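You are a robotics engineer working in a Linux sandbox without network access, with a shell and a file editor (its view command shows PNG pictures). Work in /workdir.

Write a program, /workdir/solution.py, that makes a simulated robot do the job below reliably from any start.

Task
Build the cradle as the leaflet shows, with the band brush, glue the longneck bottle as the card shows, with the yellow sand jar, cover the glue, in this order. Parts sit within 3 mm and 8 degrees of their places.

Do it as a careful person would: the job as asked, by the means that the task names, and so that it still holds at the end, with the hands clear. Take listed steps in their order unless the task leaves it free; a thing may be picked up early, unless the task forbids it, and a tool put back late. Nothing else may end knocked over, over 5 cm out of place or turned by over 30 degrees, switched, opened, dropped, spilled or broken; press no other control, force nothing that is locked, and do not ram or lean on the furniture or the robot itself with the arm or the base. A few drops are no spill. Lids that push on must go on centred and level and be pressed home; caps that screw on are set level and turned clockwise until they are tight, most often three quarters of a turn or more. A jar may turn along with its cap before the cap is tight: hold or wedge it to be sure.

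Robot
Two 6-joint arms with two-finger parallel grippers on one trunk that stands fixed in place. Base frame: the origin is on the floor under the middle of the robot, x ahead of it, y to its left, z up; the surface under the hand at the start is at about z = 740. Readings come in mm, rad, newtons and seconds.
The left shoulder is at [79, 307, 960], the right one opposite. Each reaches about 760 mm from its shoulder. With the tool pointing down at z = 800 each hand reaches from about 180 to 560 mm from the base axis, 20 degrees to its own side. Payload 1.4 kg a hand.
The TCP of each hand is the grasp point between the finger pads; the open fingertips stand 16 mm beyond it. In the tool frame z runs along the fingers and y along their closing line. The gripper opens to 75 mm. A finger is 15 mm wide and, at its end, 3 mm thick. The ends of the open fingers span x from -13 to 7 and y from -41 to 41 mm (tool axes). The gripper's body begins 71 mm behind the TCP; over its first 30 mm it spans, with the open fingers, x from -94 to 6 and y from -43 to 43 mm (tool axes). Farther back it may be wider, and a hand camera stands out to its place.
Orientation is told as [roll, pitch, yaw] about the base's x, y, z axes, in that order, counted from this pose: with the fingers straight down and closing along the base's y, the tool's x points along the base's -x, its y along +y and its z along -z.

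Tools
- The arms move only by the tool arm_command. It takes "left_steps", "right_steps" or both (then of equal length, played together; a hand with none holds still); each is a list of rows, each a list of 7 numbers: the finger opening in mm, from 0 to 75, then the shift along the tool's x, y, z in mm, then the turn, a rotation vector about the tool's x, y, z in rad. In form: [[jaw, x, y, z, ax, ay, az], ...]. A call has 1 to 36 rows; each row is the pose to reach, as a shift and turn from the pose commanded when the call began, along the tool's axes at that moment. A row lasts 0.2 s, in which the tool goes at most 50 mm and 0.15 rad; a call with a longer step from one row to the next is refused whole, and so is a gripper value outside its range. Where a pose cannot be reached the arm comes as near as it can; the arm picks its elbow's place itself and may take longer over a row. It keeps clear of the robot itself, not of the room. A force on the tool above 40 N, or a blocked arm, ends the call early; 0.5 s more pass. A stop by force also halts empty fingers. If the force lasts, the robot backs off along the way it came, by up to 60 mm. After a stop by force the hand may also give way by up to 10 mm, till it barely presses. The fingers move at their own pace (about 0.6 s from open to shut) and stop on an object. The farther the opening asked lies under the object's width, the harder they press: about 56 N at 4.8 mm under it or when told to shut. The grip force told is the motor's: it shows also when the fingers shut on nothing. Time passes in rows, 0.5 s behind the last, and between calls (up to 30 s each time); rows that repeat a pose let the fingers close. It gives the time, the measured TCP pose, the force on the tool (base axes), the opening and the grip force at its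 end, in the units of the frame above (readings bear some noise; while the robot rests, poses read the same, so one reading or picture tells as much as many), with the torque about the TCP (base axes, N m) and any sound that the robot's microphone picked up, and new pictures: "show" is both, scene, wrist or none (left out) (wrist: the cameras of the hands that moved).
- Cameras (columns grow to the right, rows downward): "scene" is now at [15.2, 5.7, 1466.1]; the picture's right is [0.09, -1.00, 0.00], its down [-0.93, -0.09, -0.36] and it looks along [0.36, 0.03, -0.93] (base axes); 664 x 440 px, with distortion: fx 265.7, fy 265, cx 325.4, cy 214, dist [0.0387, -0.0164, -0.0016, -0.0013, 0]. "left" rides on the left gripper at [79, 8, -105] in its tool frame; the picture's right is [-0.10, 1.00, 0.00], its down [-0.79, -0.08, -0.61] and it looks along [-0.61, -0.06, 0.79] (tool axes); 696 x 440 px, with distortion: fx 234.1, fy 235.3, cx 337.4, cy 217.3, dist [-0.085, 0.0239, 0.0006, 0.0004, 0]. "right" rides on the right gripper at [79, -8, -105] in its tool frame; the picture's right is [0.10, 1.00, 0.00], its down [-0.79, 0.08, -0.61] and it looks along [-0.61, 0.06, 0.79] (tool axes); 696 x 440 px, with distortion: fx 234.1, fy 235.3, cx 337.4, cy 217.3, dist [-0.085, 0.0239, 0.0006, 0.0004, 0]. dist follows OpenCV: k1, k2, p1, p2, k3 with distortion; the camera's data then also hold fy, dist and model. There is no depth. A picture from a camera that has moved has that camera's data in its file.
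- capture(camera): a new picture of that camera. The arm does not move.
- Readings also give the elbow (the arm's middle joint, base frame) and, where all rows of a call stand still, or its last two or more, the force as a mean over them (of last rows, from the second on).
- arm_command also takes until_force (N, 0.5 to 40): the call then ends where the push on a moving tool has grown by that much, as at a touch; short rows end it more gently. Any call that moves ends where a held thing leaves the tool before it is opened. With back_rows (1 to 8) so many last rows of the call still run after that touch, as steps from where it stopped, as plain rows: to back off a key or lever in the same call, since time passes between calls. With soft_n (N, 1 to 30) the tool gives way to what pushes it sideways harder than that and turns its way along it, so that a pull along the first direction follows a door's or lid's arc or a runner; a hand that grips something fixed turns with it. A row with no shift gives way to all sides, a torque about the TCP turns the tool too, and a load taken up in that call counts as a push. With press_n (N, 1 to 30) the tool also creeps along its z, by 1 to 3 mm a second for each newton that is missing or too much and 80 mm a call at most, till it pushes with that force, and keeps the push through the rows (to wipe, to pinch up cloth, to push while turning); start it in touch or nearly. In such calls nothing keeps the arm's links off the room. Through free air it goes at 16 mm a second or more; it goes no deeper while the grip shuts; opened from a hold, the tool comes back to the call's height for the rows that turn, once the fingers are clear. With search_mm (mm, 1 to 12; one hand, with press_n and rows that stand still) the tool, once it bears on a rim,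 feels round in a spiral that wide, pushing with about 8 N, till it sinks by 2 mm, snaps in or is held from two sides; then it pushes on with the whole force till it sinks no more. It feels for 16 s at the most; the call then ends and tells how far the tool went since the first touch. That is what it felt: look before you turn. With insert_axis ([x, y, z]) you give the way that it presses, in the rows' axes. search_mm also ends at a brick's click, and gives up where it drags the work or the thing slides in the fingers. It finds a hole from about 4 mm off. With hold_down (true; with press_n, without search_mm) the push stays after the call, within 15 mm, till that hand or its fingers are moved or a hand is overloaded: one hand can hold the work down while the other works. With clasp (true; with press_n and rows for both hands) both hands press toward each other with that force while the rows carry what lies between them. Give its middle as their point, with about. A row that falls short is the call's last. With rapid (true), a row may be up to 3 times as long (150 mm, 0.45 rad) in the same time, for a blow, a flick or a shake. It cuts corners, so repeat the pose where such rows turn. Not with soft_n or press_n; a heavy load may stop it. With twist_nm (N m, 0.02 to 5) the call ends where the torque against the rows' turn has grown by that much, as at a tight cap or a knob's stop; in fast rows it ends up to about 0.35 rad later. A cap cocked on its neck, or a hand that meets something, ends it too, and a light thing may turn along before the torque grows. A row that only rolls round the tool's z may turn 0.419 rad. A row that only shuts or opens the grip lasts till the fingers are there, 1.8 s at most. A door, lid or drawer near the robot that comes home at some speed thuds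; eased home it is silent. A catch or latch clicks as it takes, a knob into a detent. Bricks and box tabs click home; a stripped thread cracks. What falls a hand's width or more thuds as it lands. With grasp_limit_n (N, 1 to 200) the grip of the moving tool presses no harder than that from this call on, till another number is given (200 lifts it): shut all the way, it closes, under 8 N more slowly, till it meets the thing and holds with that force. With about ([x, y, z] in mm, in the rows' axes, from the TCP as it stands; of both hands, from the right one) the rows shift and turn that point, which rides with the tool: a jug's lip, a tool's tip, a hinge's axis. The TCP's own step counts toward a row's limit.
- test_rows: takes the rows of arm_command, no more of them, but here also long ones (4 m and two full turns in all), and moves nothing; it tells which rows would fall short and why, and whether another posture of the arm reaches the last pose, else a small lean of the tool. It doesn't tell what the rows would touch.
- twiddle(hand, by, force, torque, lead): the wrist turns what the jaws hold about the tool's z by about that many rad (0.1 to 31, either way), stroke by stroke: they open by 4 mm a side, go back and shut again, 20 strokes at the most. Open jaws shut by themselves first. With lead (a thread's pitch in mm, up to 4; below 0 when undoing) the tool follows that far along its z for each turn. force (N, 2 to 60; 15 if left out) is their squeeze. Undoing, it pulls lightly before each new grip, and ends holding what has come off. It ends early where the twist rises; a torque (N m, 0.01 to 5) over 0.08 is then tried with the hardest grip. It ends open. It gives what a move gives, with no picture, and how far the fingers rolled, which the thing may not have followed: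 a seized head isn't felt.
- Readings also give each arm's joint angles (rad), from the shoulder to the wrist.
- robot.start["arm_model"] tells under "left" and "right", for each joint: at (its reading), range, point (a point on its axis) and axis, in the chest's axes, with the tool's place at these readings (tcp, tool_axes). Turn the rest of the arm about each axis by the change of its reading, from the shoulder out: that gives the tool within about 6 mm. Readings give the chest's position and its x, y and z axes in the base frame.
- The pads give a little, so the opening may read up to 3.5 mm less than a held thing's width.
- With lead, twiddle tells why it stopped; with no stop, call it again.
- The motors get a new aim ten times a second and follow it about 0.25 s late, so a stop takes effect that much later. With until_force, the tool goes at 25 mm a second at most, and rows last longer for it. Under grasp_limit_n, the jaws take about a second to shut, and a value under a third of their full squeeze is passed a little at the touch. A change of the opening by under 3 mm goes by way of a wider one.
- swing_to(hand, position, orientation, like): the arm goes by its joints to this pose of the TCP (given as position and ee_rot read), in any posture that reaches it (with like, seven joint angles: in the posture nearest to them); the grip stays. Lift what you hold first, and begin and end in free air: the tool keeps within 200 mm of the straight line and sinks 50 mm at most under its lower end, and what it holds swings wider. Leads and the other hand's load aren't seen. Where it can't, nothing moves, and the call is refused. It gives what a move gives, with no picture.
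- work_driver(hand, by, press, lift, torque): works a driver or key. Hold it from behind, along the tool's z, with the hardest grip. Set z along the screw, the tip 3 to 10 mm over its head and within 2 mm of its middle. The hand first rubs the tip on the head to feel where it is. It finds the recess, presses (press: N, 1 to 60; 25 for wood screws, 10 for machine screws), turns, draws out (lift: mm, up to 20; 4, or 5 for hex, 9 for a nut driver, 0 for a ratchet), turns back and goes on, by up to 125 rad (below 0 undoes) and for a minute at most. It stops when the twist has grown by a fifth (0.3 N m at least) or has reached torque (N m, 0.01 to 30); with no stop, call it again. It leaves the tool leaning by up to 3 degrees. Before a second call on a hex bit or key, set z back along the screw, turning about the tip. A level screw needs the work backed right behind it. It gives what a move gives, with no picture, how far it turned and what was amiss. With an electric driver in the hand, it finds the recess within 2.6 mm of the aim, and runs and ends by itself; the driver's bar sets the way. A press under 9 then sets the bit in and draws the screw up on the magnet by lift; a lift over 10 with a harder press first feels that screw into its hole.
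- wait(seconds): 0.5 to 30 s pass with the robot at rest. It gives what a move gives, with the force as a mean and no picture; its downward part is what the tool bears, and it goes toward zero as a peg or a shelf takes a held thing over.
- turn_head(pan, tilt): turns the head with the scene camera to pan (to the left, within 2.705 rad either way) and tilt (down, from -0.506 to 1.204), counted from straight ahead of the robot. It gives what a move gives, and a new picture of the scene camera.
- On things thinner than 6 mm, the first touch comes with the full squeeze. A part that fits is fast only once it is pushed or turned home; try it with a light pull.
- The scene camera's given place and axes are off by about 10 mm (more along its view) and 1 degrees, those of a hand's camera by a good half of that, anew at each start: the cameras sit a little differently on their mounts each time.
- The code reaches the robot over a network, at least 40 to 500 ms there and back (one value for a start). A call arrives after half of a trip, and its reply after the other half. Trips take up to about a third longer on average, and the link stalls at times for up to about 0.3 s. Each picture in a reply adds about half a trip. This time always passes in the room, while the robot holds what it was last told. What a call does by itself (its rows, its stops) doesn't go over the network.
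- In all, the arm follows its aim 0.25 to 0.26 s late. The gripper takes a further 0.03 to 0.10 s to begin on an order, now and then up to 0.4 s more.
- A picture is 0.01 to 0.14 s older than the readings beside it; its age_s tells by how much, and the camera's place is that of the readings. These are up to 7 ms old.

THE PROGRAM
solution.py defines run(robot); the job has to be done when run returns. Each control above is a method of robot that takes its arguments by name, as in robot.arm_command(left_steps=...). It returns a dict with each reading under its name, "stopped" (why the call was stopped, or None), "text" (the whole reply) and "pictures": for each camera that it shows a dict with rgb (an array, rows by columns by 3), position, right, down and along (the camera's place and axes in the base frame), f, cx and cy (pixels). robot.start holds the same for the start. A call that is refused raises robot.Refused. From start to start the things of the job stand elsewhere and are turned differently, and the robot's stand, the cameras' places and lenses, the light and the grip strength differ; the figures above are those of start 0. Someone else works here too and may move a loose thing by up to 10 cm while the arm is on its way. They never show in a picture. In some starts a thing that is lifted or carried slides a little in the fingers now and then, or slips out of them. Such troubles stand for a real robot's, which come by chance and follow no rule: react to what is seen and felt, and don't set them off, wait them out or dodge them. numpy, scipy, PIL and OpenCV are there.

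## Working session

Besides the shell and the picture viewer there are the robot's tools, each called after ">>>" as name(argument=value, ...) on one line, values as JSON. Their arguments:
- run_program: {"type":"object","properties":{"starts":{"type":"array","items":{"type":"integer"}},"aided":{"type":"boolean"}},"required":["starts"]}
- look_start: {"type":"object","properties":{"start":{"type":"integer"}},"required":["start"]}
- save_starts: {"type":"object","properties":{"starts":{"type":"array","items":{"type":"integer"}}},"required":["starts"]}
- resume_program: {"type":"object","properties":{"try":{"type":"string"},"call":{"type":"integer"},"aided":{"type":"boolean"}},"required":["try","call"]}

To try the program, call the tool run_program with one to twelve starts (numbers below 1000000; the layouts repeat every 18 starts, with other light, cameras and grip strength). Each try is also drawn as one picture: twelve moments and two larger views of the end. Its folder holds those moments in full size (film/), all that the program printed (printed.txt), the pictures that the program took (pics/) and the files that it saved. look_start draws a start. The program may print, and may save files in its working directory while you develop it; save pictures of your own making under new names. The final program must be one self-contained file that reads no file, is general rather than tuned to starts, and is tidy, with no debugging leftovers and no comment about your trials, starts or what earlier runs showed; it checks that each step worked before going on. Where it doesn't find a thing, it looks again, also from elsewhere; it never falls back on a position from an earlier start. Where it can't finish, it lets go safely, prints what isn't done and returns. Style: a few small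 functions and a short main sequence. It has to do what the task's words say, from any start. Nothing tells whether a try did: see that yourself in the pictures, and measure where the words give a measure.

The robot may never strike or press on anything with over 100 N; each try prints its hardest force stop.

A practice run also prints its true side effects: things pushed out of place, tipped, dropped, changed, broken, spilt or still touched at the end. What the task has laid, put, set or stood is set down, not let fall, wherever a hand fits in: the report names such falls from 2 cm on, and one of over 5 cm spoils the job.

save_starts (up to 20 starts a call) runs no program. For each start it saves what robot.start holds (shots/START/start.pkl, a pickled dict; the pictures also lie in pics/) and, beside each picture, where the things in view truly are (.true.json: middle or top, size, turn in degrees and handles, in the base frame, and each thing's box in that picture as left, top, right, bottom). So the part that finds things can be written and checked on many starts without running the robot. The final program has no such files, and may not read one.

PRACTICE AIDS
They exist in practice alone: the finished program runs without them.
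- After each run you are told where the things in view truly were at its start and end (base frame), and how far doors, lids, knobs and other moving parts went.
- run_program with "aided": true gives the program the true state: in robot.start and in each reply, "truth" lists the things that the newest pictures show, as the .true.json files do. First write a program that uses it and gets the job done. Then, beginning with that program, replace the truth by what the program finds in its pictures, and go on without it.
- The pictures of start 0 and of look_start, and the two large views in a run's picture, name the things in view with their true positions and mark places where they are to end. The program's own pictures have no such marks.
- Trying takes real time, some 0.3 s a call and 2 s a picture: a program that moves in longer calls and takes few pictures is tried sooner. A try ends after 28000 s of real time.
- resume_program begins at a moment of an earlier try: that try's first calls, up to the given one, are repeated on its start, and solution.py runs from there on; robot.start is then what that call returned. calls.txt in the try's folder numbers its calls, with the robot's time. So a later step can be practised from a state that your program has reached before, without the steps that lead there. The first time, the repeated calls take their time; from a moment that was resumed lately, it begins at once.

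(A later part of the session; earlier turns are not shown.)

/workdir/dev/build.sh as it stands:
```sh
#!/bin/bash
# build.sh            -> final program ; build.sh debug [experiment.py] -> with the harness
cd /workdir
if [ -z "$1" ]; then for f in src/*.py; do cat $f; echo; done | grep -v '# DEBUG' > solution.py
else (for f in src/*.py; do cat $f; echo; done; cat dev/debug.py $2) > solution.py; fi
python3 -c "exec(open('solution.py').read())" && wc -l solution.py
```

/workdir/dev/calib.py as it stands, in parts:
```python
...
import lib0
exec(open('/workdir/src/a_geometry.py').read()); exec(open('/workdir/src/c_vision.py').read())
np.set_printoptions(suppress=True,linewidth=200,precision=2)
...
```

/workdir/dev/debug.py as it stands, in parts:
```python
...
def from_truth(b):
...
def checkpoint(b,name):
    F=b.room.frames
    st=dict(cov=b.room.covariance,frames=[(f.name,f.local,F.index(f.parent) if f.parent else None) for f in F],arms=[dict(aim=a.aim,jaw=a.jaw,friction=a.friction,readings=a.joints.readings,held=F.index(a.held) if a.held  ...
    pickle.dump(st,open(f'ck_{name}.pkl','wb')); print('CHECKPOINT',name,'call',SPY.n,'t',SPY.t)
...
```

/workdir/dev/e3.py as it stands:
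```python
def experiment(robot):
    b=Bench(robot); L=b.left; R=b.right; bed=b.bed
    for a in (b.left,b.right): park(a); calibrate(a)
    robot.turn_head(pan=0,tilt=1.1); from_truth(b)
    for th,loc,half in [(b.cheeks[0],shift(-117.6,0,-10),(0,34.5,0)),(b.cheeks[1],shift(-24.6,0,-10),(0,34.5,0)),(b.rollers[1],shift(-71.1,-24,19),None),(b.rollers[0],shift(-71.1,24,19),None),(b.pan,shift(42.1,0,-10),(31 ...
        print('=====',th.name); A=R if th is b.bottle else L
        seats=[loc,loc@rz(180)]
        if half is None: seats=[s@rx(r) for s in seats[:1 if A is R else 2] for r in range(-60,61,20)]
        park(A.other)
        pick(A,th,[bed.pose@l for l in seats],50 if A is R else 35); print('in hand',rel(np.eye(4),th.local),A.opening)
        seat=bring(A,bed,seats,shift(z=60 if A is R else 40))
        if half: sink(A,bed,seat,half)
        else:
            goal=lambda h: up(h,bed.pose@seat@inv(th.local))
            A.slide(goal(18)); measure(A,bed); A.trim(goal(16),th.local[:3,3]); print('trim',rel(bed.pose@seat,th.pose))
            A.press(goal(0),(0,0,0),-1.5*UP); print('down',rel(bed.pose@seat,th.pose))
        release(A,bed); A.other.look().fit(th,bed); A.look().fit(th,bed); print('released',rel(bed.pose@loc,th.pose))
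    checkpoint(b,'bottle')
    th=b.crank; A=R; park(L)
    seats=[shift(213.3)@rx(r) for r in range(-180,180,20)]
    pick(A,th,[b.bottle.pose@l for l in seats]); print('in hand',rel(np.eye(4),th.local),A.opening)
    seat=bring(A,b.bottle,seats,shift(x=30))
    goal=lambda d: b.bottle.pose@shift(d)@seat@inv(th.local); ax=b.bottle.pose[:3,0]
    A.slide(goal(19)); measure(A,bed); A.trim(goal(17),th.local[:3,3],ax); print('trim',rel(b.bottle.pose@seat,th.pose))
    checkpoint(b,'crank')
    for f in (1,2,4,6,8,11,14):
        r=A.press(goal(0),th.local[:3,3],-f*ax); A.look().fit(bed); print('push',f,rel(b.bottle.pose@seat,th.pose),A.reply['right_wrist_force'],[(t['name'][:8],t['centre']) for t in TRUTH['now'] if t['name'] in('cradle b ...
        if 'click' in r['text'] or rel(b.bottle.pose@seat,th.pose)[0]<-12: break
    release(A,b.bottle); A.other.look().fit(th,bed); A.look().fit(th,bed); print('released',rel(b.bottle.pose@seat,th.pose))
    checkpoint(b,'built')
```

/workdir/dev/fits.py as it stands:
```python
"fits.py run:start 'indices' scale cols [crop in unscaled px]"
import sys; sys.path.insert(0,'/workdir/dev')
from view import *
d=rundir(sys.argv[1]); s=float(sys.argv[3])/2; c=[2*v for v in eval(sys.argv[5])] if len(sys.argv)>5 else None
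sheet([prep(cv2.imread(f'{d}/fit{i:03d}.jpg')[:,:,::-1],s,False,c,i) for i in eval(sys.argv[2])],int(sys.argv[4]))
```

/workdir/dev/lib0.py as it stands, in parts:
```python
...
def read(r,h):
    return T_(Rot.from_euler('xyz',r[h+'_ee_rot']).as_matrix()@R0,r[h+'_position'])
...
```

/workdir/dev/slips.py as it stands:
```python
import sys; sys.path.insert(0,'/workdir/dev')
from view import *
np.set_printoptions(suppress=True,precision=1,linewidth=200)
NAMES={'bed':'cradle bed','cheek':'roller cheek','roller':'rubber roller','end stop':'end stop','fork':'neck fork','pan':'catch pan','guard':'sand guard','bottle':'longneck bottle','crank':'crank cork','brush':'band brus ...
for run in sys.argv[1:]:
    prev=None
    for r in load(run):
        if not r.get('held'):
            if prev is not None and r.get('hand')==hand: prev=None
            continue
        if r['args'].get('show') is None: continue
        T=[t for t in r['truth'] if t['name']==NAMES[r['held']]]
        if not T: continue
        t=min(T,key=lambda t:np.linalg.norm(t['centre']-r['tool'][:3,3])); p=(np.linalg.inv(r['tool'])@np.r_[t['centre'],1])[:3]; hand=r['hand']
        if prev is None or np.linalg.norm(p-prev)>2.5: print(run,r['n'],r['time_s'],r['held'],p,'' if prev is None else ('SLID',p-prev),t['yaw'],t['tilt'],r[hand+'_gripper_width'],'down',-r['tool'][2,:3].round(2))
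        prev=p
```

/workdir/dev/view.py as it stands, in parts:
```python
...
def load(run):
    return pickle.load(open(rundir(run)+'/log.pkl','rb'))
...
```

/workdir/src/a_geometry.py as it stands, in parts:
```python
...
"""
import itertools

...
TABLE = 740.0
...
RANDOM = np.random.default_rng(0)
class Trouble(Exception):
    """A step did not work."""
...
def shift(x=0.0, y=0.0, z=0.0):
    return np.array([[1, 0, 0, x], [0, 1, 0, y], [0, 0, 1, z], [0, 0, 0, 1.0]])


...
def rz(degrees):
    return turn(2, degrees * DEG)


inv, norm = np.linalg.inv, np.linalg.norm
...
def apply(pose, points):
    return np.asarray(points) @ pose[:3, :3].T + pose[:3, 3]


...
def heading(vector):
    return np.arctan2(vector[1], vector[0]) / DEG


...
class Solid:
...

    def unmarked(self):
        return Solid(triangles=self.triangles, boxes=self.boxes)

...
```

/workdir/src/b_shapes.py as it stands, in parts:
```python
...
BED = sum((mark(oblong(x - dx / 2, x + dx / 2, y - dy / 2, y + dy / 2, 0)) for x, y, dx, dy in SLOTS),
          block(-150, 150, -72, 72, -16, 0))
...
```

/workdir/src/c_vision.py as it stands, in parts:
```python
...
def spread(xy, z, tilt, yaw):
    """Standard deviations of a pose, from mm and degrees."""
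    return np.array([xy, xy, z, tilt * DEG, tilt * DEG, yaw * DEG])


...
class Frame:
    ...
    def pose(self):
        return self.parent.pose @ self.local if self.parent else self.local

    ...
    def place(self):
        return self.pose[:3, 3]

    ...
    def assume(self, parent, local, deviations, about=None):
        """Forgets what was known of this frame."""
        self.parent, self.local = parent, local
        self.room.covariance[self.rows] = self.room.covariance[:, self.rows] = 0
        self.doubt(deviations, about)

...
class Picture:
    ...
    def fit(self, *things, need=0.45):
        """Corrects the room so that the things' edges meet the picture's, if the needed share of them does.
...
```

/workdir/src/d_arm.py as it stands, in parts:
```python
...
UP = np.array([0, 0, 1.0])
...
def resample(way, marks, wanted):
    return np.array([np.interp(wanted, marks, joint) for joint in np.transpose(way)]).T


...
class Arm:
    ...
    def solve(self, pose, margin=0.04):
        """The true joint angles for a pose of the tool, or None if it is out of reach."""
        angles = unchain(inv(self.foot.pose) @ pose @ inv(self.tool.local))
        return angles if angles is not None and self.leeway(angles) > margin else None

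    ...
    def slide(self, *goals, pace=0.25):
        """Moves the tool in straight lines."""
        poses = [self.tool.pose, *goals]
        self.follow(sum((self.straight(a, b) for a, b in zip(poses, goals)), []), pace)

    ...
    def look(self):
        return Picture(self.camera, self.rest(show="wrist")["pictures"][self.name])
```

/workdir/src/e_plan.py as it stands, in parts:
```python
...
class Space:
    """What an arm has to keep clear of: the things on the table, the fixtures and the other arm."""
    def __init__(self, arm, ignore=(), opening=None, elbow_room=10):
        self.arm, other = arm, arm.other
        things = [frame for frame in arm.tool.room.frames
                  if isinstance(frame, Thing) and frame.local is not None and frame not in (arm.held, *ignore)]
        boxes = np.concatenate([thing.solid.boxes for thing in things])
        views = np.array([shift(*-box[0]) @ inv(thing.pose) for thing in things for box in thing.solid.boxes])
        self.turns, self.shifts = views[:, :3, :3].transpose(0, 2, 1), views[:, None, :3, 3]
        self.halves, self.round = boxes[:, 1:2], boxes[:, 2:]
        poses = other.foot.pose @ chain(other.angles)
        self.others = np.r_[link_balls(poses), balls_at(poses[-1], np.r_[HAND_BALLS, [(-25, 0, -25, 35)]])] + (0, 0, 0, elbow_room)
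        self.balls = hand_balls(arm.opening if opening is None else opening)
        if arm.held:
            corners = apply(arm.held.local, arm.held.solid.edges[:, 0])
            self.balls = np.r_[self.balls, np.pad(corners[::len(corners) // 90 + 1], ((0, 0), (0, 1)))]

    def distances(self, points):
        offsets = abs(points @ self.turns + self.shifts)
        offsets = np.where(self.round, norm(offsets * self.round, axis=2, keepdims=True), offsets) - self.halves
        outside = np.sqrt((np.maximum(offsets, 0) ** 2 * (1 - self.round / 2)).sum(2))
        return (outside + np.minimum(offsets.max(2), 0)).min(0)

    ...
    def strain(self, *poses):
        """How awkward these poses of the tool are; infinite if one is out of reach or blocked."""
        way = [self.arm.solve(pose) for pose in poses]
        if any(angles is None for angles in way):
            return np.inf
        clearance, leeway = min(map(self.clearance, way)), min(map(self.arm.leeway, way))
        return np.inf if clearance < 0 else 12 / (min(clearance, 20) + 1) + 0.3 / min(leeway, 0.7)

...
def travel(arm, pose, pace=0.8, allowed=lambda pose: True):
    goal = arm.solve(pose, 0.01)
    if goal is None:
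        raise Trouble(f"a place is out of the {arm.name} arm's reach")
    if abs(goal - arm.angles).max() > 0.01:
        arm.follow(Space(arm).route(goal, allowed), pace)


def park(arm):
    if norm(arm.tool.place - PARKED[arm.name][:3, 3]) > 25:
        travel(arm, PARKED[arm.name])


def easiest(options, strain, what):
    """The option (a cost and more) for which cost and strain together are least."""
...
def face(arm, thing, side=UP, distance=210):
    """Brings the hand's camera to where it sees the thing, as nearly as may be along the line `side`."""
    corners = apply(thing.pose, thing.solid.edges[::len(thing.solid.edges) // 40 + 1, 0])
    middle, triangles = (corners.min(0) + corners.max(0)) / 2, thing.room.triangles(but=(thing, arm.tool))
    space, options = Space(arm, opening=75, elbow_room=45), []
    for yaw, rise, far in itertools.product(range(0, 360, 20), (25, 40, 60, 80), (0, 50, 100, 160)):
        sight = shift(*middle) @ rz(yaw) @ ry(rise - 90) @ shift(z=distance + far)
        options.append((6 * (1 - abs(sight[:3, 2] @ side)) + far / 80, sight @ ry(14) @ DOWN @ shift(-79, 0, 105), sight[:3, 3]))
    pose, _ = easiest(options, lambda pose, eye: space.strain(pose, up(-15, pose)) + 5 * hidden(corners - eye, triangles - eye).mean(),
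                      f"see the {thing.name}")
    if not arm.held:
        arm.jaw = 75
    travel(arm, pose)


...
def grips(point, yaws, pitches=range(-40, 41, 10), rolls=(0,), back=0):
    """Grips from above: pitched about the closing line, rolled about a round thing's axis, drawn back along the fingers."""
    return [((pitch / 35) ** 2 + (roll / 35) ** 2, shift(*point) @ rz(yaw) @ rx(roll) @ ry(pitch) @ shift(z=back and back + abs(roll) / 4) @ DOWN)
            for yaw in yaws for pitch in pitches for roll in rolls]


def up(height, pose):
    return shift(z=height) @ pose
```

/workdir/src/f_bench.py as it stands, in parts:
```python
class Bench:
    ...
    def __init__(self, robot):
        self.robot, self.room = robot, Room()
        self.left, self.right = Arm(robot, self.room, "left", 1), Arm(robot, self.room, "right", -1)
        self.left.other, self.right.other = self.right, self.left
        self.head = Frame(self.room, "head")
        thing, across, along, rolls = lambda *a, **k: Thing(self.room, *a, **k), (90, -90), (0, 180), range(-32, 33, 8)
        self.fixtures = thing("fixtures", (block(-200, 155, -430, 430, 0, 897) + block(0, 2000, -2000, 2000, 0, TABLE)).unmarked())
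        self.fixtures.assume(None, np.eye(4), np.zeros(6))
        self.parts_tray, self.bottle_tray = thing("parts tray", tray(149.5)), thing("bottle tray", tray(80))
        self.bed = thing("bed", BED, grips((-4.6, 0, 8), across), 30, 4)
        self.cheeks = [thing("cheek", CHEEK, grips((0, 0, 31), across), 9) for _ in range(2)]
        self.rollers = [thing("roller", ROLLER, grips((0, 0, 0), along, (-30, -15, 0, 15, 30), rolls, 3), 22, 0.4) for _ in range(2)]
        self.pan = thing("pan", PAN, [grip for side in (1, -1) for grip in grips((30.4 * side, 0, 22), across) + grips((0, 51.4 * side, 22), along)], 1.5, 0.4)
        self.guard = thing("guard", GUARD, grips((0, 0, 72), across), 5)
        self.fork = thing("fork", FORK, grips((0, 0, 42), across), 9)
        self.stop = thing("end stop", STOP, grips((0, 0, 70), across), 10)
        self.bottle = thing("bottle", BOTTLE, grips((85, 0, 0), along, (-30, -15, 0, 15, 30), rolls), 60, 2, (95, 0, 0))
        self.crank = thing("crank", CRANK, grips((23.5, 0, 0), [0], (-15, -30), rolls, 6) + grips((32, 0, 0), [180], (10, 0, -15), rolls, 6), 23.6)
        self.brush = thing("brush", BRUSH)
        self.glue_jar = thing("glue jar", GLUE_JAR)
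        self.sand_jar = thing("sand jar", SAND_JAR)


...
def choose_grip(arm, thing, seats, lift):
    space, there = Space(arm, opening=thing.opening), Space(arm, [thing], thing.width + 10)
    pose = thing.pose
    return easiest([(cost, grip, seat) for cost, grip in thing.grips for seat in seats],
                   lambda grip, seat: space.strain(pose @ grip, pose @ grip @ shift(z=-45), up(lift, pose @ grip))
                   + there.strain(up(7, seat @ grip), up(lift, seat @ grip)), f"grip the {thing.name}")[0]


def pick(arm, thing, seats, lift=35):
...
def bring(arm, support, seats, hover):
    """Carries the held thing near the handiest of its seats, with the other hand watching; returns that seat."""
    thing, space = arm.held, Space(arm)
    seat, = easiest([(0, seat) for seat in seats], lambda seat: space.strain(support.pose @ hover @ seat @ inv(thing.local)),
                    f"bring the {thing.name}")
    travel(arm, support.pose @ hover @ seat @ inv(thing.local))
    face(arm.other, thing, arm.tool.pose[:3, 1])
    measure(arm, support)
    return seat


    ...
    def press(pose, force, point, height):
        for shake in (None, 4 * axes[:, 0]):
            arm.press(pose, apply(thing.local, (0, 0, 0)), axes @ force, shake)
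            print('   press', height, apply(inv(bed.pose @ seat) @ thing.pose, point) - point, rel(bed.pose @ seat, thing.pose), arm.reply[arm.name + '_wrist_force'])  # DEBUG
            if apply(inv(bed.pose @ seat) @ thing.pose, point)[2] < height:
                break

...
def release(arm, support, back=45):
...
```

```bash
cd /workdir && for s in 5 23 41; do echo "### $s"; grep -v -E '^  (fit.*[0-9]  moved|easiest)|^in hand' runs/010_start$s/out.txt | sed -E 's/ +/ /g' | cut -c1-220; done
```

```text
### 5
===== cheek
 trim [ 0.2 0.36 1.53 -0.05 -0.08 -0.03]
 press 7 [-1.89 4.51 7.54] [-1.9 4.41 10.22 4.46 0.25 0.01] [-0.4, 1.4, 6.5]
 press 7 [-1.11 4.53 7.12] [-0.88 4.43 9.64 4.18 0.35 -0.37] [-2.0, 3.1, 3.5]
 press 8.5 [-0.94 0.24 11.83] [-0.91 0.36 8.9 4.86 -0.15 0.04] [3.0, -3.1, 1.3]
 press 8.5 [-0.08 0.93 11.42] [-0.1 1.05 8.64 4.62 0.15 -0.03] [-0.9, 3.8, 3.7]
 press 2 [ 0.53 -1.1 0.42] [ 0.53 -1.1 0.42 0.57 0.06 -0.01] [-2.6, 3.1, 3.7]
released [ 0.11 0.01 0.59 -0.84 0.74 179.52]
===== cheek
 trim [ 0.46 0.07 0.52 -0.04 -0.34 -0.07]
 press 7 [-0.53 3.85 4.79] [-0.48 3.75 7.38 4.31 0.05 -0.08] [-0.2, -0.5, 5.0]
 press 8.5 [-0.73 -1.41 6.52] [-0.7 -1.29 3.61 4.83 0.01 0.05] [3.9, -1.1, -1.8]
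 press 2 [ 0.65 -2.27 -0.42] [ 0.65 -2.27 -0.42 0.1 -0.02 0.08] [-1.8, 2.9, 1.8]
released [ 0.37 0.65 0.39 -0.59 -0.16 179.7 ]
===== roller
trim [ -1.98 -20.24 9.05 -0.75 -0.08 0.51]
down [ -6.28 -17.98 6.29 -2.83 0.26 1.74]
released [ -4.48 0.62 10.18 -63.43 6.31 4.52]
===== roller
 fit51 [103 t=211] roller 1 None FAIL moved [-0. 0. -0. -0. 0. -0.] truth [-3. 2.5 -0.2]
trim [-0.4 -6.2 16.69 -0.25 -0.72 -0.21]
down [-0.11 1.03 2.46 0.32 -0.44 -0.25]
released [ 1.17 -0.62 -4.81 -20.07 -0.25 -0.47]
===== pan
 trim [ 0.43 -0.06 1.07 -0.21 -0.44 -0.04]
 press 7 [ 2.24 -6.09 5.19] [ 2.62 -5.58 10.51 -2.98 -4.83 0.68] [-0.5, -0.3, 2.4]
 press 8.5 [-0.54 -0.33 12.34] [-0.24 -0.45 6.82 -3.13 -4.97 -0.06] [-5.8, -0.6, 1.9]
 press 8.5 [-0.43 0.15 12.83] [-0.18 -0.01 7.21 -3.12 -5.16 0.01] [-0.9, -2.0, -1.1]
 press 2 [-0.04 0.04 5.3 ] [-0.04 0.04 5.3 -0.17 -0.03 -0.09] [-3.6, 2.3, 6.9]
 press 2 [-1.22 0.55 5.79] [-1.22 0.55 5.79 -0.01 0.36 -0.21] [0.1, -1.5, 8.7]
released [ 1.93 0.41 -0.17 3.1 -0.35 -179.64]
===== end stop
 trim [ 0.89 1.21 1.32 0.15 -0.06 0.05]
 press 7 [-1.5 4.19 9.17] [-1.5 3.92 12.08 10.81 0.4 0.02] [-0.6, -0.6, 9.5]
 press 7 [-0.16 4.84 4.93] [-0.15 4.56 7.89 10.99 0.03 -0.05] [-0.9, -0.2, 4.7]
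 press 8.5 [-0. -1.3 7.78] [ 0.08 -1.02 4.82 11.02 -0.01 0.28] [4.4, -3.9, -1.0]
 press 2 [ 1.12 -2. 0.15] [ 1.12 -2. 0.15 -0.31 -0.15 -0.25] [-3.3, 3.0, 2.8]
released [ -0.18 1.05 0.5 0.26 -0.94 179.09]
===== fork
 trim [-0.51 -0.03 2.52 -0.11 -0.08 0.08]
 press 7 [0.41 3.6 5.95] [ 0.46 3.45 8.62 6.46 -0.02 -0.14] [-0.5, 0.9, 5.1]
 press 8.5 [-0.04 -0.99 8.37] [ 0.05 -0.81 5.47 7.03 -0.16 0.2 ] [3.7, -0.8, -0.4]
 press 2 [ 1.13 -2.35 0.36] [ 1.13 -2.35 0.36 -0.34 -0.16 -0.19] [-2.0, 0.3, 2.0]
released [ 0.08 1.34 3.11 0.19 -0.46 179.78]
===== guard
 trim [-0.18 -0.2 3.03 -0.02 0.08 0.03]
 press 7 [2.47 2.9 9.36] [ 2.44 2.82 11.8 3.77 -0.45 0.03] [0.9, -0.5, 9.4]
 press 7 [0.88 3.33 9.42] [ 0.59 3.25 11.86 3.78 -0.1 0.44] [-0.3, -0.3, 8.1]
 press 8.5 [ 0.12 -1.78 5.18] [ 0.11 -1.69 2.59 4.02 0.04 -0.01] [-0.7, -1.5, 0.3]
 press 2 [-0.19 -2.03 -0.47] [-0.19 -2.03 -0.47 -0.17 -0.18 0.1 ] [-1.1, 2.7, 2.8]
released [-0.21 -0.74 0.1 -0.24 0.23 0.11]
===== bottle
trim [ 2.42 -13.3 13.18 0.01 -1.01 -0.91]
down [ 2.42 -19.16 11.62 -2.59 -0.51 -1.43]
 fit118 [242 t=485] bottle+bed 2 0.38 FAIL moved [ 0. 0. 0. -0. 0. -0.] truth [259.4 -45.7 -62.9]
 fit119 [243 t=486] bottle+bed 2 0.36 FAIL moved [ 0. -0. -0. 0. -0. -0.] truth [259.4 -45.7 -62.9]
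released [ 2.13 -7.61 21.85 -42.84 -0.87 -1.24]
CHECKPOINT bottle call 243 t 485.8
 fit123 [259 t=522] bottle 1 0.20 FAIL moved [ 0. 0. 0. -0. -0. -0.] truth [259.6 -45.7 -62.9]
 fit124 [259 t=522] bottle 1 None FAIL moved [-0. -0. 0. -0. -0. 0.] truth [259.6 -45.7 -62.9]
trim [16.71 0.08 -0.35 -0.03 0.15 -0.12]
CHECKPOINT crank call 264 t 528.2
 fit131 [266 t=532] bed 1 0.30 FAIL moved [-0. 0. 0. -0. -0. -0.] truth [-2.6 2. 0. ]
push 1 [-4.73 4.6 0.46 0.16 0.89 0.85] [2.1, 4.6, -1.6] [('cradle b', [387.0, 42.0, 748.0]), ('longneck', [658.0, -18.0, 770.0]), ('crank co', [396.0, 163.0, 819.0])]
push 2 [-10.11 0.91 -6.29 -0.13 1.5 0.99] [-0.1, 0.6, -1.6] [('cradle b', [387.0, 42.0, 748.0]), ('longneck', [658.0, -18.0, 770.0]), ('crank co', [401.0, 159.0, 819.0])]
push 4 [-14.9 0.47 -6.06 0.1 2.39 1.52] [-0.4, -1.1, -1.7] [('cradle b', [387.0, 42.0, 748.0]), ('longneck', [658.0, -18.0, 770.0]), ('crank co', [400.0, 155.0, 818.0])]
 fit135 [275 t=544] crank+bed 2 0.35 FAIL moved [ 0. 0. -0. -0. 0. 0.] truth [ 39.2 -9.2 -55.4]
released [-15.29 -0.41 -2.98 0.42 1.61 0.71]
CHECKPOINT built call 275 t 544.4
END calls 275 t 544.4 cpu 43
### 23
===== cheek
 fit5 [11 t=20] cheek 1 None FAIL moved [ 0. 0. 0. 0. 0. -0.] truth [-1.3 -0.8 -0. ]
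 trim [ 0.33 0.23 0.97 -0.24 -0.39 -0.03]
 press 7 [-0.16 4.94 5.41] [-0.1 4.84 8.04 4.37 0.06 -0.1 ] [-0.8, 1.3, 3.8]
 press 8.5 [-0.72 -1.09 6.57] [-0.75 -0.98 3.76 4.68 0.43 -0.03] [4.4, -3.7, 0.1]
 press 2 [ 1.24 -2.46 -0.31] [ 1.24 -2.46 -0.31 -0.25 -0.01 -0.01] [-3.4, 2.5, 2.9]
released [ 0.45 0.39 0.7 -1.01 0.44 179.76]
===== cheek
 trim [ 0.1 0.46 1.93 -0.16 -0.41 0.03]
 press 7 [-0.51 5.79 5.51] [-0.58 5.68 8.24 4.55 0.17 0.12] [0.7, -0.1, 4.0]
 press 8.5 [-0.59 -1.35 8.61] [-0.54 -1.26 6.06 4.24 0. 0.07] [4.5, -2.8, 1.8]
 press 8.5 [-0.49 -1.98 7.55] [-0.5 -1.88 4.94 4.34 0.09 -0.02] [1.7, -0.4, 0.6]
 press 2 [ 1.77 -2.17 0.34] [ 1.77 -2.17 0.34 -0.18 -0.24 -0.23] [-2.4, 0.8, 3.6]
released [ 0.11 0.53 0.3 0.15 0.32 -179.52]
===== roller
trim [ -0.2 -14.65 8.34 0.08 0.32 0.62]
down [-2.12 -6.62 2.76 -0.5 0.22 0.73]
released [ -1.51 -1.12 1.59 -61.33 0.13 0.02]
===== roller
 fit48 [96 t=213] roller 1 0.32 FAIL moved [ 0. 0. 0. 0. -0. 0.] truth [-6.6 6. 11.1]
trim [ 0.53 -3.61 13.6 0.77 -0.04 -0.05]
down [ 3.56 -2.84 5.77 -0.82 -1.31 -0.43]
released [ 3.07 1.47 14.27 -20.89 -0.54 0.43]
===== pan
 trim [-0.46 0.48 -0.43 0.06 -1.02 -0.11]
 press 7 [ 0.88 -7.81 2.96] [ 1.19 -7.33 8.44 -3.46 -4.33 0.57] [-2.2, 2.1, 2.8]
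 press 8.5 [-0.2 -0. 11.79] [ 0.06 -0.14 6.33 -3.12 -4.88 -0.03] [-5.6, -0.1, 0.6]
 press 8.5 [-0.63 0.15 11.72] [-0.19 0.1 6.03 -3.18 -5.22 -0.2 ] [0.8, -3.6, -0.7]
 press 2 [-0.93 -0.34 2.28] [-0.93 -0.34 2.28 -0.45 -0.13 -0.01] [-2.5, 1.1, 4.8]
 press 2 [-0.89 0.48 2.72] [-0.89 0.48 2.72 -0.13 0.13 -0.24] [-0.6, -1.4, 8.0]
released [ 0.01 -2.66 -2.12 -0.24 -0.26 179.96]
===== end stop
 trim [-0.09 -0.9 -3.02 -0.47 -0.01 -0.1 ]
 press 7 [-0.36 5.4 5.18] [-0.32 5.11 8.18 11.14 0.23 -0.12] [-1.4, -0.5, 5.5]
 press 8.5 [-0.4 -1.02 8.06] [-0.36 -0.75 5.14 10.84 0.02 0.12] [4.0, -3.7, 1.5]
 press 2 [ 1.09 -2.72 0.84] [ 1.09 -2.72 0.84 -0.36 -0.2 -0.04] [-2.4, 3.2, 2.7]
released [ -0.06 0.76 0.47 0.5 -0.86 179.77]
===== fork
 trim [ 0.55 -0.36 -0.85 -0.35 -0.55 -0.14]
 press 7 [0.06 3.48 6.39] [ 0.04 3.34 9.02 6.35 -0.08 0.05] [0.1, -1.0, 8.2]
 press 8.5 [ 0.4 -1.43 7.35] [ 0.34 -1.26 4.5 6.91 -0.2 -0.14] [3.7, -1.6, 0.1]
 press 2 [ 1.49 -1.57 0.94] [ 1.49 -1.57 0.94 -0.08 -0.34 -0.26] [-2.7, 0.3, 2.8]
released [ -0.13 1.17 1.08 -0.18 1.06 -179.41]
===== guard
 trim [-0.07 0.97 -0.22 0.3 -0.08 0. ]
 press 7 [-0.23 3.82 6.76] [-0.26 3.73 9.31 3.94 0.01 0.04] [-0.4, 0.2, 6.2]
 press 8.5 [-0.29 -1.64 8.53] [-0.2 -1.55 5.93 4.02 -0.07 0.13] [1.8, -3.5, -0.3]
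 press 8.5 [-0.21 -1.41 7.78] [-0.13 -1.31 5.08 4.18 0.09 0.12] [2.8, -2.0, -1.0]
 press 2 [ 0.24 -2.13 0.58] [ 0.24 -2.13 0.58 -0.2 -0.06 0.25] [-2.2, 2.1, 3.6]
released [-1.98 -1.05 0.73 -0.31 1.19 0.52]
===== bottle
trim [ 0.72 -12.88 14.45 -0.45 -0.14 -0.18]
down [ 0.16 -12.82 12.71 -1.22 -0.03 -0.57]
 fit119 [251 t=520] bottle+bed 2 0.38 FAIL moved [ 0. 0. 0. -0. -0. 0.] truth [-15. 2. 3.8]
released [ -0.59 -0.63 16.16 -41.62 1.3 1.68]
CHECKPOINT bottle call 251 t 520.1
 fit124 [268 t=563] bottle 1 0.31 FAIL moved [-0. 0. -0. -0. -0. 0.] truth [-28.9 2.7 3.2]
 fit126 [268 t=563] crank 1 0.35 FAIL moved [ 0. 0. 0. 0. -0. -0.] truth [ -2.7 4.3 -10.3]
 fit130 [271 t=567] crank 1 0.18 FAIL moved [ 0. 0. -0. 0. 0. 0.] truth [-2.8 4.9 -8.5]
trim [16.44 -0.22 0.27 -0.46 0.41 0.56]
CHECKPOINT crank call 274 t 571.0
push 1 [-1.57 5.67 -1.5 0.07 -0.08 0.71] [1.7, 4.6, -1.1] [('cradle b', [387.0, 42.0, 748.0]), ('longneck', [358.0, 24.0, 822.0]), ('crank co', [384.0, 165.0, 793.0])]
push 2 [-7.55 4.53 -2.61 0.17 1.36 1.36] [-0.1, 2.0, -1.6] [('cradle b', [387.0, 42.0, 748.0]), ('longneck', [359.0, 20.0, 823.0]), ('crank co', [386.0, 159.0, 793.0])]
push 4 [-7.72 3.84 -2.27 0.26 1.46 1.52] [0.7, -0.2, -2.2] [('cradle b', [387.0, 42.0, 748.0]), ('longneck', [359.0, 20.0, 823.0]), ('crank co', [386.0, 158.0, 794.0])]
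push 6 [-8.11 3.07 -1.84 0.22 1.6 1.63] [1.3, 1.0, -2.0] [('cradle b', [387.0, 42.0, 748.0]), ('longneck', [359.0, 20.0, 823.0]), ('crank co', [386.0, 158.0, 794.0])]
push 8 [-8.76 2.95 -1.63 0.13 1.79 1.74] [1.9, 5.4, -0.9] [('cradle b', [387.0, 42.0, 748.0]), ('longneck', [359.0, 20.0, 823.0]), ('crank co', [386.0, 157.0, 794.0])]
push 11 [-14.19 2.91 -0.24 0.1 3.62 2.96] [1.4, 9.2, -1.8] [('cradle b', [387.0, 36.0, 748.0]), ('longneck', [359.0, 13.0, 823.0]), ('crank co', [386.0, 149.0, 792.0])]
 fit137 [290 t=598] crank+bed 2 0.35 FAIL moved [-0. 0. -0. 0. -0. 0.] truth [ 8.2 29.2 -26.4]
released [-13.28 6.31 3.3 0.6 1.1 3.54]
CHECKPOINT built call 291 t 599.6
END calls 291 t 599.6 cpu 46
### 41
===== cheek
 trim [-0.52 -0.14 0.87 0.03 -0.65 0.03]
 press 7 [-0.85 4.27 5.04] [-0.8 4.18 7.5 4.1 0.05 -0.08] [-3.3, 3.3, 1.9]
 press 8.5 [-0.03 -1.79 8.31] [-0.04 -1.67 5.49 4.68 0.1 -0.02] [4.6, -3.0, 0.4]
 press 2 [ 1.39 -2.7 0.42] [ 1.39 -2.7 0.42 -0.08 -0.21 -0.25] [-3.3, 3.4, 2.9]
released [ 0.24 0.29 0.59 0.17 0.7 179.79]
===== cheek
 trim [-0.31 0.1 2.67 0.01 0.05 0.01]
 press 7 [-0.74 3.78 5.68] [-0.73 3.69 8.24 4.24 0.06 -0.01] [-1.5, 1.1, 5.5]
 press 8.5 [-0.32 -2. 6.7 ] [-0.38 -1.9 4.04 4.42 -0.01 -0.11] [4.0, -2.5, -0.5]
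 press 2 [ 1.2 -2.43 0.54] [ 1.2 -2.43 0.54 -0.32 -0.03 -0.18] [-2.8, 2.1, 4.1]
released [ 0.16 0.25 0.51 0.3 0.13 179.87]
===== roller
trim [ -2.63 -18.57 9.79 -0.72 0.25 0.57]
down [ -3.66 -15.18 4.59 -2.13 0.13 1.47]
released [ -2.48 -3.23 11.85 -62.47 0.65 0.57]
===== roller
trim [-0.14 -4.52 15.2 -0.04 -0.2 -0.17]
down [-1.12 0.44 -0.5 0.07 0.38 0.04]
released [ 1.27 -1.11 -7.05 -20.16 -0.53 0.16]
===== pan
 trim [-0.14 -0.34 0.5 0.1 -0.11 0.13]
 press 7 [ 4.07 -6.38 5.09] [ 4.08 -6.09 10.57 -3.16 -4.84 0.27] [-1.0, 0.5, 4.2]
 press 8.5 [-1.04 0.1 10.37] [-0.67 0.07 5.21 -2.93 -4.65 -0.17] [-5.0, -0.9, 1.5]
 press 8.5 [-1.37 0.5 11.35] [-1.03 0.4 5.77 -3.23 -4.92 -0.11] [-1.0, -2.4, -2.2]
 press 2 [-1.31 -0.56 2.74] [-1.31 -0.56 2.74 -0.46 0.27 -0.24] [-2.8, 2.3, 6.4]
 press 2 [-1.12 0.41 3.35] [-1.12 0.41 3.35 -0.02 0.59 -0.41] [0.5, -0.5, 7.3]
released [ -1.35 -1.58 -1.16 -2.59 -0.58 -179.92]
===== end stop
 trim [ 0. 1.05 3.05 0.35 -0.27 0.15]
 press 7 [-3.66 2.72 9.59] [-3.67 2.45 12.48 10.76 0.49 0.06] [-0.3, 0.3, 6.6]
 press 7 [-1.09 3.96 4.19] [-1.02 3.69 7.09 10.78 0.21 -0.21] [-2.3, 1.8, 4.8]
 press 8.5 [-0.14 -1.89 8.28] [-0.05 -1.61 5.32 11.03 -0.06 0.32] [4.0, -2.6, -0.6]
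 press 2 [ 0.53 -2.69 -0.25] [ 0.53 -2.69 -0.25 -0.23 0.26 -0.19] [-3.1, 3.5, 3.5]
released [ -0.19 0.89 0.19 0.52 -0.94 179.66]
===== fork
 trim [-0.53 -0.48 -0.51 -0.07 0.3 0.01]
 press 7 [0.52 3.27 5.87] [ 0.54 3.13 8.46 6.29 0.02 -0.07] [0.0, -0.4, 6.4]
 press 8.5 [-0.95 -1.34 6.9 ] [-0.96 -1.19 4.19 6.58 -0. -0.03] [4.5, -1.5, 0.1]
 press 2 [ 0.66 -1.47 0.41] [ 0.66 -1.47 0.41 -0.24 -0.1 -0.03] [-3.0, 0.5, 3.1]
released [ -0.07 0.83 0.17 0.14 0.69 -179.74]
===== guard
 trim [ 0.08 -0.06 2.35 -0.4 -0.05 -0.05]
 press 7 [-0.05 5.55 8.04] [-0.14 5.45 10.81 4.29 -0.16 0.13] [-0.5, 0.7, 7.8]
 press 7 [-1.77 6.14 8.03] [-1.84 6.03 10.84 4.36 0.18 0.12] [0.6, 2.3, 9.4]
 press 8.5 [-0.65 0. 9.49] [-0.62 0.12 6.55 4.55 0.22 0.05] [2.0, -2.4, -0.3]
 press 8.5 [-0.07 -0.74 8.08] [-0.08 -0.64 5.33 4.26 -0.05 -0.02] [-1.5, 0.3, 1.5]
 press 2 [-0.5 -0.73 2.31] [-0.5 -0.73 2.31 0.04 0.38 0.07] [-2.2, 1.9, 3.8]
 press 2 [-0.41 -0.53 2.55] [-0.41 -0.53 2.55 -0.11 0.11 -0.05] [-2.6, 0.9, 4.5]
released [0.45 0.94 3.27 0.54 1.81 0.07]
===== bottle
trim [ 3.08 -15.23 14.81 -0.93 -0.89 -1.43]
down [ 10.56 -10.33 0.29 -1.86 -2.21 -1.96]
 fit119 [251 t=465] bottle+bed 2 0.41 FAIL moved [-0. 0. 0. -0. 0. -0.] truth [ -1.2 -2.5 -15.7]
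released [ 10.77 -3.15 8.68 -42.19 -4.42 0.85]
CHECKPOINT bottle call 251 t 464.6
 fit127 [270 t=502] bed 1 0.19 FAIL moved [ 0. 0. -0. -0. 0. -0.] truth [-2.4 1.3 0. ]
trim [16.21 0.28 0.32 -0.67 0.36 0.84]
CHECKPOINT crank call 273 t 505.1
push 1 [-2.48 -3.86 -2.6 -0.56 0.02 0.34] [0.5, 5.3, -1.0] [('cradle b', [387.0, 42.0, 748.0]), ('longneck', [387.0, 34.0, 809.0]), ('crank co', [379.0, 171.0, 819.0])]
 fit132 [277 t=511] bed 1 0.18 FAIL moved [-0. -0. 0. -0. -0. 0.] truth [-2.4 1.3 0. ]
push 2 [-3.43 -0.91 -1.71 -0.05 0.51 0.44] [-1.1, -3.6, 1.6] [('cradle b', [387.0, 42.0, 748.0]), ('longneck', [387.0, 34.0, 809.0]), ('crank co', [378.0, 171.0, 819.0])]
 fit133 [279 t=513] bed 1 0.22 FAIL moved [ 0. 0. 0. -0. 0. -0.] truth [-2.4 1.3 0. ]
push 4 [-2.95 -0.8 -0.77 0.09 0.64 0.44] [-0.9, 0.0, 0.0] [('cradle b', [387.0, 42.0, 748.0]), ('longneck', [387.0, 34.0, 809.0]), ('crank co', [377.0, 171.0, 819.0])]
push 6 [-6.38 1.53 1.14 -0.71 2.18 0.72] [0.6, 3.5, 2.5] [('cradle b', [387.0, 42.0, 748.0]), ('longneck', [387.0, 28.0, 809.0]), ('crank co', [378.0, 166.0, 819.0])]
push 8 [-14.35 -1.33 -1.73 -1. 2.98 2.13] [-0.2, 8.6, 0.3] [('cradle b', [387.0, 42.0, 748.0]), ('longneck', [387.0, 19.0, 809.0]), ('crank co', [380.0, 157.0, 819.0])]
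 fit137 [288 t=525] crank+bed 2 0.36 FAIL moved [-0. -0. 0. -0. -0. 0.] truth [ 53.3 58.2 -61.7]
released [-14.64 -2.06 0.46 -1. 2.61 1.64]
CHECKPOINT built call 288 t 524.8
END calls 288 t 524.8 cpu 41
```

```bash
cd /workdir && cat > dev/track.py <<'E'
"track.py run name [from] [to]: changes of a thing's truth"
import sys; sys.path.insert(0,'/workdir/dev')
from view import *
prev=None; a=int(sys.argv[3]) if len(sys.argv)>3 else 0; b=int(sys.argv[4]) if len(sys.argv)>4 else 1e9
for r in load(sys.argv[1]):
    T=[(*map(int,t['centre']),int(t['yaw']),t['tilt']) for t in r.get('truth',[]) if sys.argv[2] in t['name']]
    if T and T!=prev and a<=r['n']<=b: print(r['n'],r.get('time_s'),T,r.get('held'),r.get('caller',[''])[-3:]); prev=T
E
python3 dev/track.py 10:5 "end stop" 150 | tail -12; python3 dev/track.py 10:41 "end stop" 150 | tail -6; python3 dev/slips.py 10:5 10:41 | grep SLID | awk '{print}' | sed -E 's/ +/ /g' | cut -c1-130; python3 dev/fits.py 10:5 "[8,36,62,76,104,116]" 1.5 3 "(190,180,520,440)"
```

```text
150 304.1 [(381, -93, 827, -93, 1)] None ['face', 'travel', 'follow']
153 308.9 [(375, -94, 807, -93, 11)] end stop ['sink', 'slide', 'follow']
154 309.8 [(376, -95, 808, -93, 11)] end stop ['measure', 'look', 'rest']
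156 312.5 [(377, -95, 806, -93, 12)] end stop ['trim', 'slide', 'follow']
157 313.4 [(377, -95, 806, -94, 12)] end stop ['sink', 'trim', 'follow']
158 314.3 [(378, -95, 806, -94, 12)] end stop ['sink', 'trim', 'follow']
159 316.4 [(376, -93, 801, -94, 12)] end stop ['sink', 'press', 'press']
160 321.1 [(376, -94, 796, -94, 12)] end stop ['sink', 'press', 'press']
161 322.7 [(372, -94, 793, -93, 12)] end stop ['sink', 'press', 'press']
162 328.4 [(379, -94, 789, -94, 0)] end stop ['sink', 'press', 'press']
164 331.1 [(380, -94, 789, -94, 0)] None ['run', 'experiment', 'release']
240 482.0 [(379, -97, 789, -93, 5)] None ['run', 'experiment', 'release']
161 299.2 [(379, -94, 789, -93, 0)] end stop ['sink', 'press', 'press']
163 301.4 [(380, -94, 789, -93, 0)] None ['run', 'experiment', 'release']
282 518.0 [(379, -100, 789, -93, 8)] crank ['run', 'experiment', 'press']
284 519.9 [(379, -99, 789, -93, 7)] crank ['experiment', 'release', 'follow']
286 523.1 [(379, -98, 789, -93, 6)] None ['release', 'slide', 'follow']
288 524.8 [(379, -98, 789, -93, 5)] None ['experiment', 'look', 'rest']
10:5 22 38.3 cheek [ 5.9 2. 11.9] ('SLID', array([-2.2, 6.4, 0.5])) -93.0 4 8.1 down [ 0.4 -0. 0.9]
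10:5 102 210.2 roller [ 1.7 -2.2 2.2] ('SLID', array([ 3. , 0.5, -0.1])) -5.0 90 21.0 down [ 0. -0.3 0.9]
10:5 126 251.1 pan [ 3.6 48.3 10.9] ('SLID', array([3.7, 0.9, 0.5])) -93.0 4 2.4 down [0. 0. 1.]
10:5 233 472.6 bottle [-29.6 2.3 1.9] ('SLID', array([ 2.1, -1.1, 2. ])) -2.0 89 59.7 down [0. 0.5 0.8]
10:5 266 531.9 crank [-14.2 14.6 8.9] ('SLID', array([-2.1, -0.5, -3. ])) 177.0 90 22.5 down [0.1 0.8 0.6]
10:5 270 538.0 crank [-15.8 15.4 7.7] ('SLID', array([-2.2, 0.9, -1.6])) 178.0 92 22.5 down [0.1 0.8 0.6]
10:41 20 32.7 cheek [ 5.7 -0. 10.3] ('SLID', array([-0.4, 3.8, 0.5])) -93.0 4 8.1 down [0.4 0. 0.9]
10:41 126 227.3 pan [ 3.2 48.8 11.1] ('SLID', array([3.7, 0.9, 0.9])) -92.0 4 2.1 down [0.1 0. 1. ]
10:41 241 450.9 bottle [-26.1 1.7 -3.6] ('SLID', array([ 0.5, -2.2, -1. ])) -1.0 89 59.3 down [0. 0.6 0.8]
10:41 277 510.9 crank [-16.2 17.8 7.9] ('SLID', array([-5. , 0.9, -3.7])) 174.0 88 22.6 down [0.2 0.8 0.6]
10:41 283 518.7 crank [-13.2 14.9 8.6] ('SLID', array([ 2.6, -2.5, 0.6])) 178.0 90 22.6 down [0.1 0.8 0.6]
```

View /workdir/tmp/v.png

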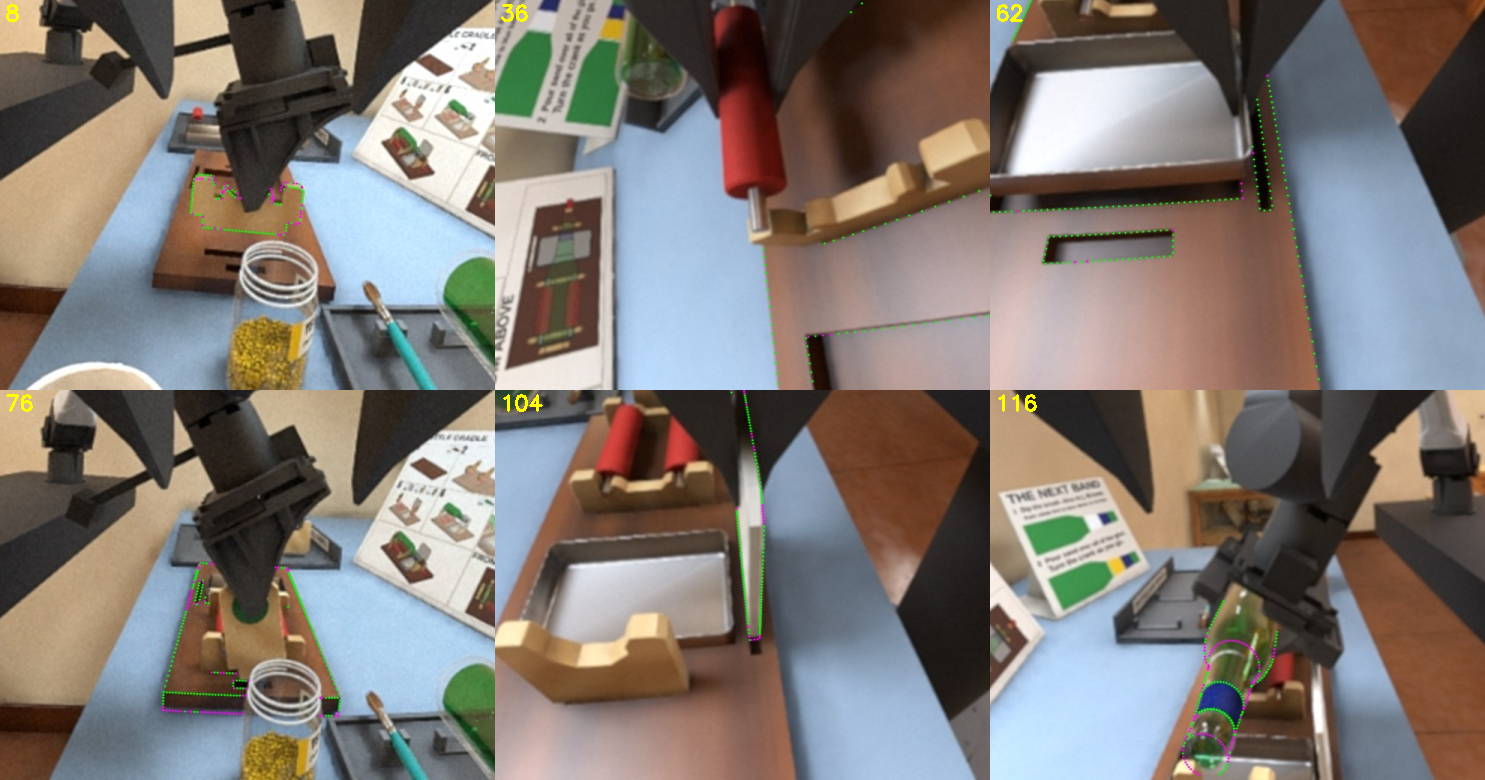

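```bash
cd /workdir && python3 - <<'E'
s=open('src/a_geometry.py').read()
s=s.replace('''    def unmarked(self):''','''    def points(self):
        """Some points all over its edges."""
        points = np.concatenate([np.linspace(a, b, int(norm(b - a) / 20) + 1, endpoint=False) for a, b in self.edges[:, :2]])
        return points[np.unique(np.round(points / 10), axis=0, return_index=True)[1]]

    def unmarked(self):''').replace('    def points(self):','    @functools.cached_property\n    def points(self):').replace('import itertools','import functools\nimport itertools')
open('src/a_geometry.py','w').write(s)
s=open('src/e_plan.py').read()
s=s.replace('''            corners = apply(arm.held.local, arm.held.solid.edges[:, 0])
            self.balls = np.r_[self.balls, np.pad(corners[::len(corners) // 90 + 1], ((0, 0), (0, 1)))]''','''            self.balls = np.r_[self.balls, np.pad(apply(arm.held.local, arm.held.solid.points), ((0, 0), (0, 1)))]''').replace('''        if arm.held:
            self.balls''','''        if arm.held and arm.held not in ignore:
            self.balls''')
s=s.replace('thing.solid.edges[::len(thing.solid.edges) // 40 + 1, 0]','thing.solid.points')
s=s.replace('''def up(height, pose):''','''def slant(pose):
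    """The cost of a pose of the tool whose closing line is not level."""
    return 6 * pose[2, 1] ** 2 + 9 * (pose[2, 2] > 0)


def up(height, pose):''')
open('src/e_plan.py','w').write(s)
s=open('src/f_bench.py').read()
s=s.replace('[(cost, grip, seat) for cost, grip in thing.grips for seat in seats]','[(cost + slant(seat @ grip), grip, seat) for cost, grip in thing.grips for seat in seats if slant(seat @ grip) < 3]')
s=s.replace('''    thing, space = arm.held, Space(arm)
    seat, = easiest([(0, seat) for seat in seats], lambda seat: space.strain(support.pose @ hover @ seat @ inv(thing.local)),
                    f"bring the {thing.name}")
    travel(arm, support.pose @ hover @ seat @ inv(thing.local))
''','''    thing, grip = arm.held, inv(arm.held.local)
    space = Space(arm, [thing], thing.width + 10)
    seat, = easiest([(slant(support.pose @ seat @ grip), seat) for seat in seats],
                    lambda seat: space.strain(support.pose @ hover @ seat @ grip, up(7, support.pose @ seat @ grip)),
                    f"bring the {thing.name}")
    travel(arm, support.pose @ hover @ seat @ grip)
''')
s=s.replace('''    space, there = Space(arm, opening=thing.opening), Space''','''    space, there = Space(arm, [thing] * (thing.solid is BED), thing.opening), Space''')
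s=s.replace('''grips((-4.6, 0, 8), across), 30, 4)
''','''grips((-3.5, 0, 8), across, (-20, -10, 0, 10, 20)), 30, 4, (-4, 0, -8))
        self.bed.opening = 38
''')
s+='''
def bed_way(arm, goal, turns):
    """Poses of the bed from where it is to the goal (x, y, heading), as low over the table as the other things allow."""
    bed, space = arm.held, Space(arm, ignore=[])
    start, rim = np.r_[bed.place[:2], heading(bed.pose[:, 0])], BED.points[BED.points[:, 2] < -1]
    goal = np.r_[goal[:2], start[2] + turns]
    for attempt in range(900):
        lift = (4, 20, 36)[attempt // 300]
        corners = np.linspace(start, goal, 5)
        corners[1:-1] += (RANDOM.normal(size=3) + 0.5 * RANDOM.normal(size=(3, 3))) * (40, 20, 15) * min(1, attempt % 300 / 40)
        poses = [shift(x, y, TABLE + 16 + lift) @ rz(yaw) for x, y, yaw in resample(corners, range(5), np.linspace(0, 4, 41))]
        if all(space.distances(apply(pose, rim)).min() > min(lift - 1, 8) for pose in poses[2:]) and all(arm.solve(pose @ inv(bed.local)) is not None for pose in poses):
            print('   bed way', attempt)  # DEBUG
            return poses
    raise Trouble("no room to turn the bed")
'''
open('src/f_bench.py','w').write(s)
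s=open('dev/e3.py').read()
s=s.replace('''from_truth(b)
''','''from_truth(b)
    if abs(heading(bed.pose[:,0])-80)>20:
        pick(R,bed,[shift(415,35,756)@rz(60)],4); print('bed in hand',R.opening)
        for turns in (150,-210):
            try: way=bed_way(R,(415,35),turns); break
            except Trouble: pass
        R.slide(*[p@inv(bed.local) for p in way],pace=.5); R.press(up(-(way[-1][2,3]-756),way[-1])@inv(bed.local),(0,0,0),-4*UP)
        release(R,None); bed.assume(None,shift(*bed.place[:2],756)@rz(heading(bed.pose[:,0])),spread(4,.05,.02,2)); R.look().fit(bed)
''').replace('range(-60,61,20)','range(-32,33,8)').replace('range(-180,180,20)','range(-180,180,10)').replace(',19),None',',19.7),None').replace('52.6','53')
s=s.replace("        park(A.other)\n","        park(A.other)\n        if A is R: checkpoint(b,'parts')\n").replace('(1,2,4,6,8,11,14)','(0,1,2,3,4,6,8,11,14)').replace('-f*ax)','-f*(ax+.15*UP))')
open('dev/e3.py','w').write(s)
E
dev/build.sh debug dev/e3.py;  python3 dev/fake.py 1 | grep -v -E '^ *(press|trim|push|down|rele|in hand)' | cut -c1-120 | uniq | tr '\n' ';'
```

```text
1087 solution.py
######## layout 1;  easiest grip the bed 5.28;bed in hand 30;   bed way 0;===== cheek;  easiest grip the cheek 3.25;  easiest bring the cheek 1.58;  easiest see the cheek 3.7;===== cheek;  easiest grip the cheek 3.16;  easiest bring the cheek 1.4;  easiest see the cheek 3.54;===== roller;  easiest grip the roller 5.17;  easiest bring the roller 1.31;  easiest see the roller 8.03;===== roller;  easiest grip the roller 4.36;  easiest bring the roller 1.31;  easiest see the roller 6.5;===== pan;  easiest grip the pan 5.32;  easiest bring the pan 2.21;  easiest see the pan 5.22;===== end stop;  easiest grip the end stop 3.2;  easiest bring the end stop 1.0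;  easiest see the end stop 4.78;===== fork;  easiest grip the fork 2.9;  easiest bring the fork 1.12;  easiest see the fork 4.0;===== guard;  easiest grip the guard 2.92;  easiest bring the guard 1.09;  easiest see the guard 6.56;===== bottle;CHECKPOINT parts call 220 t 422.6499999999993;  easiest grip the bottle 4.75;  easiest bring the bottle 1.82;  easiest see the bottle 3.85;CHECKPOINT bottle call 241 t 460.99999999999926;  easiest grip the crank 14.17;  easiest bring the crank 3.94;  easiest see the crank 5.83;CHECKPOINT crank call 258 t 493.5499999999992;CHECKPOINT built call 271 t 512.6999999999991;END calls 271 t 512.6999999999991 cpu 27;
```

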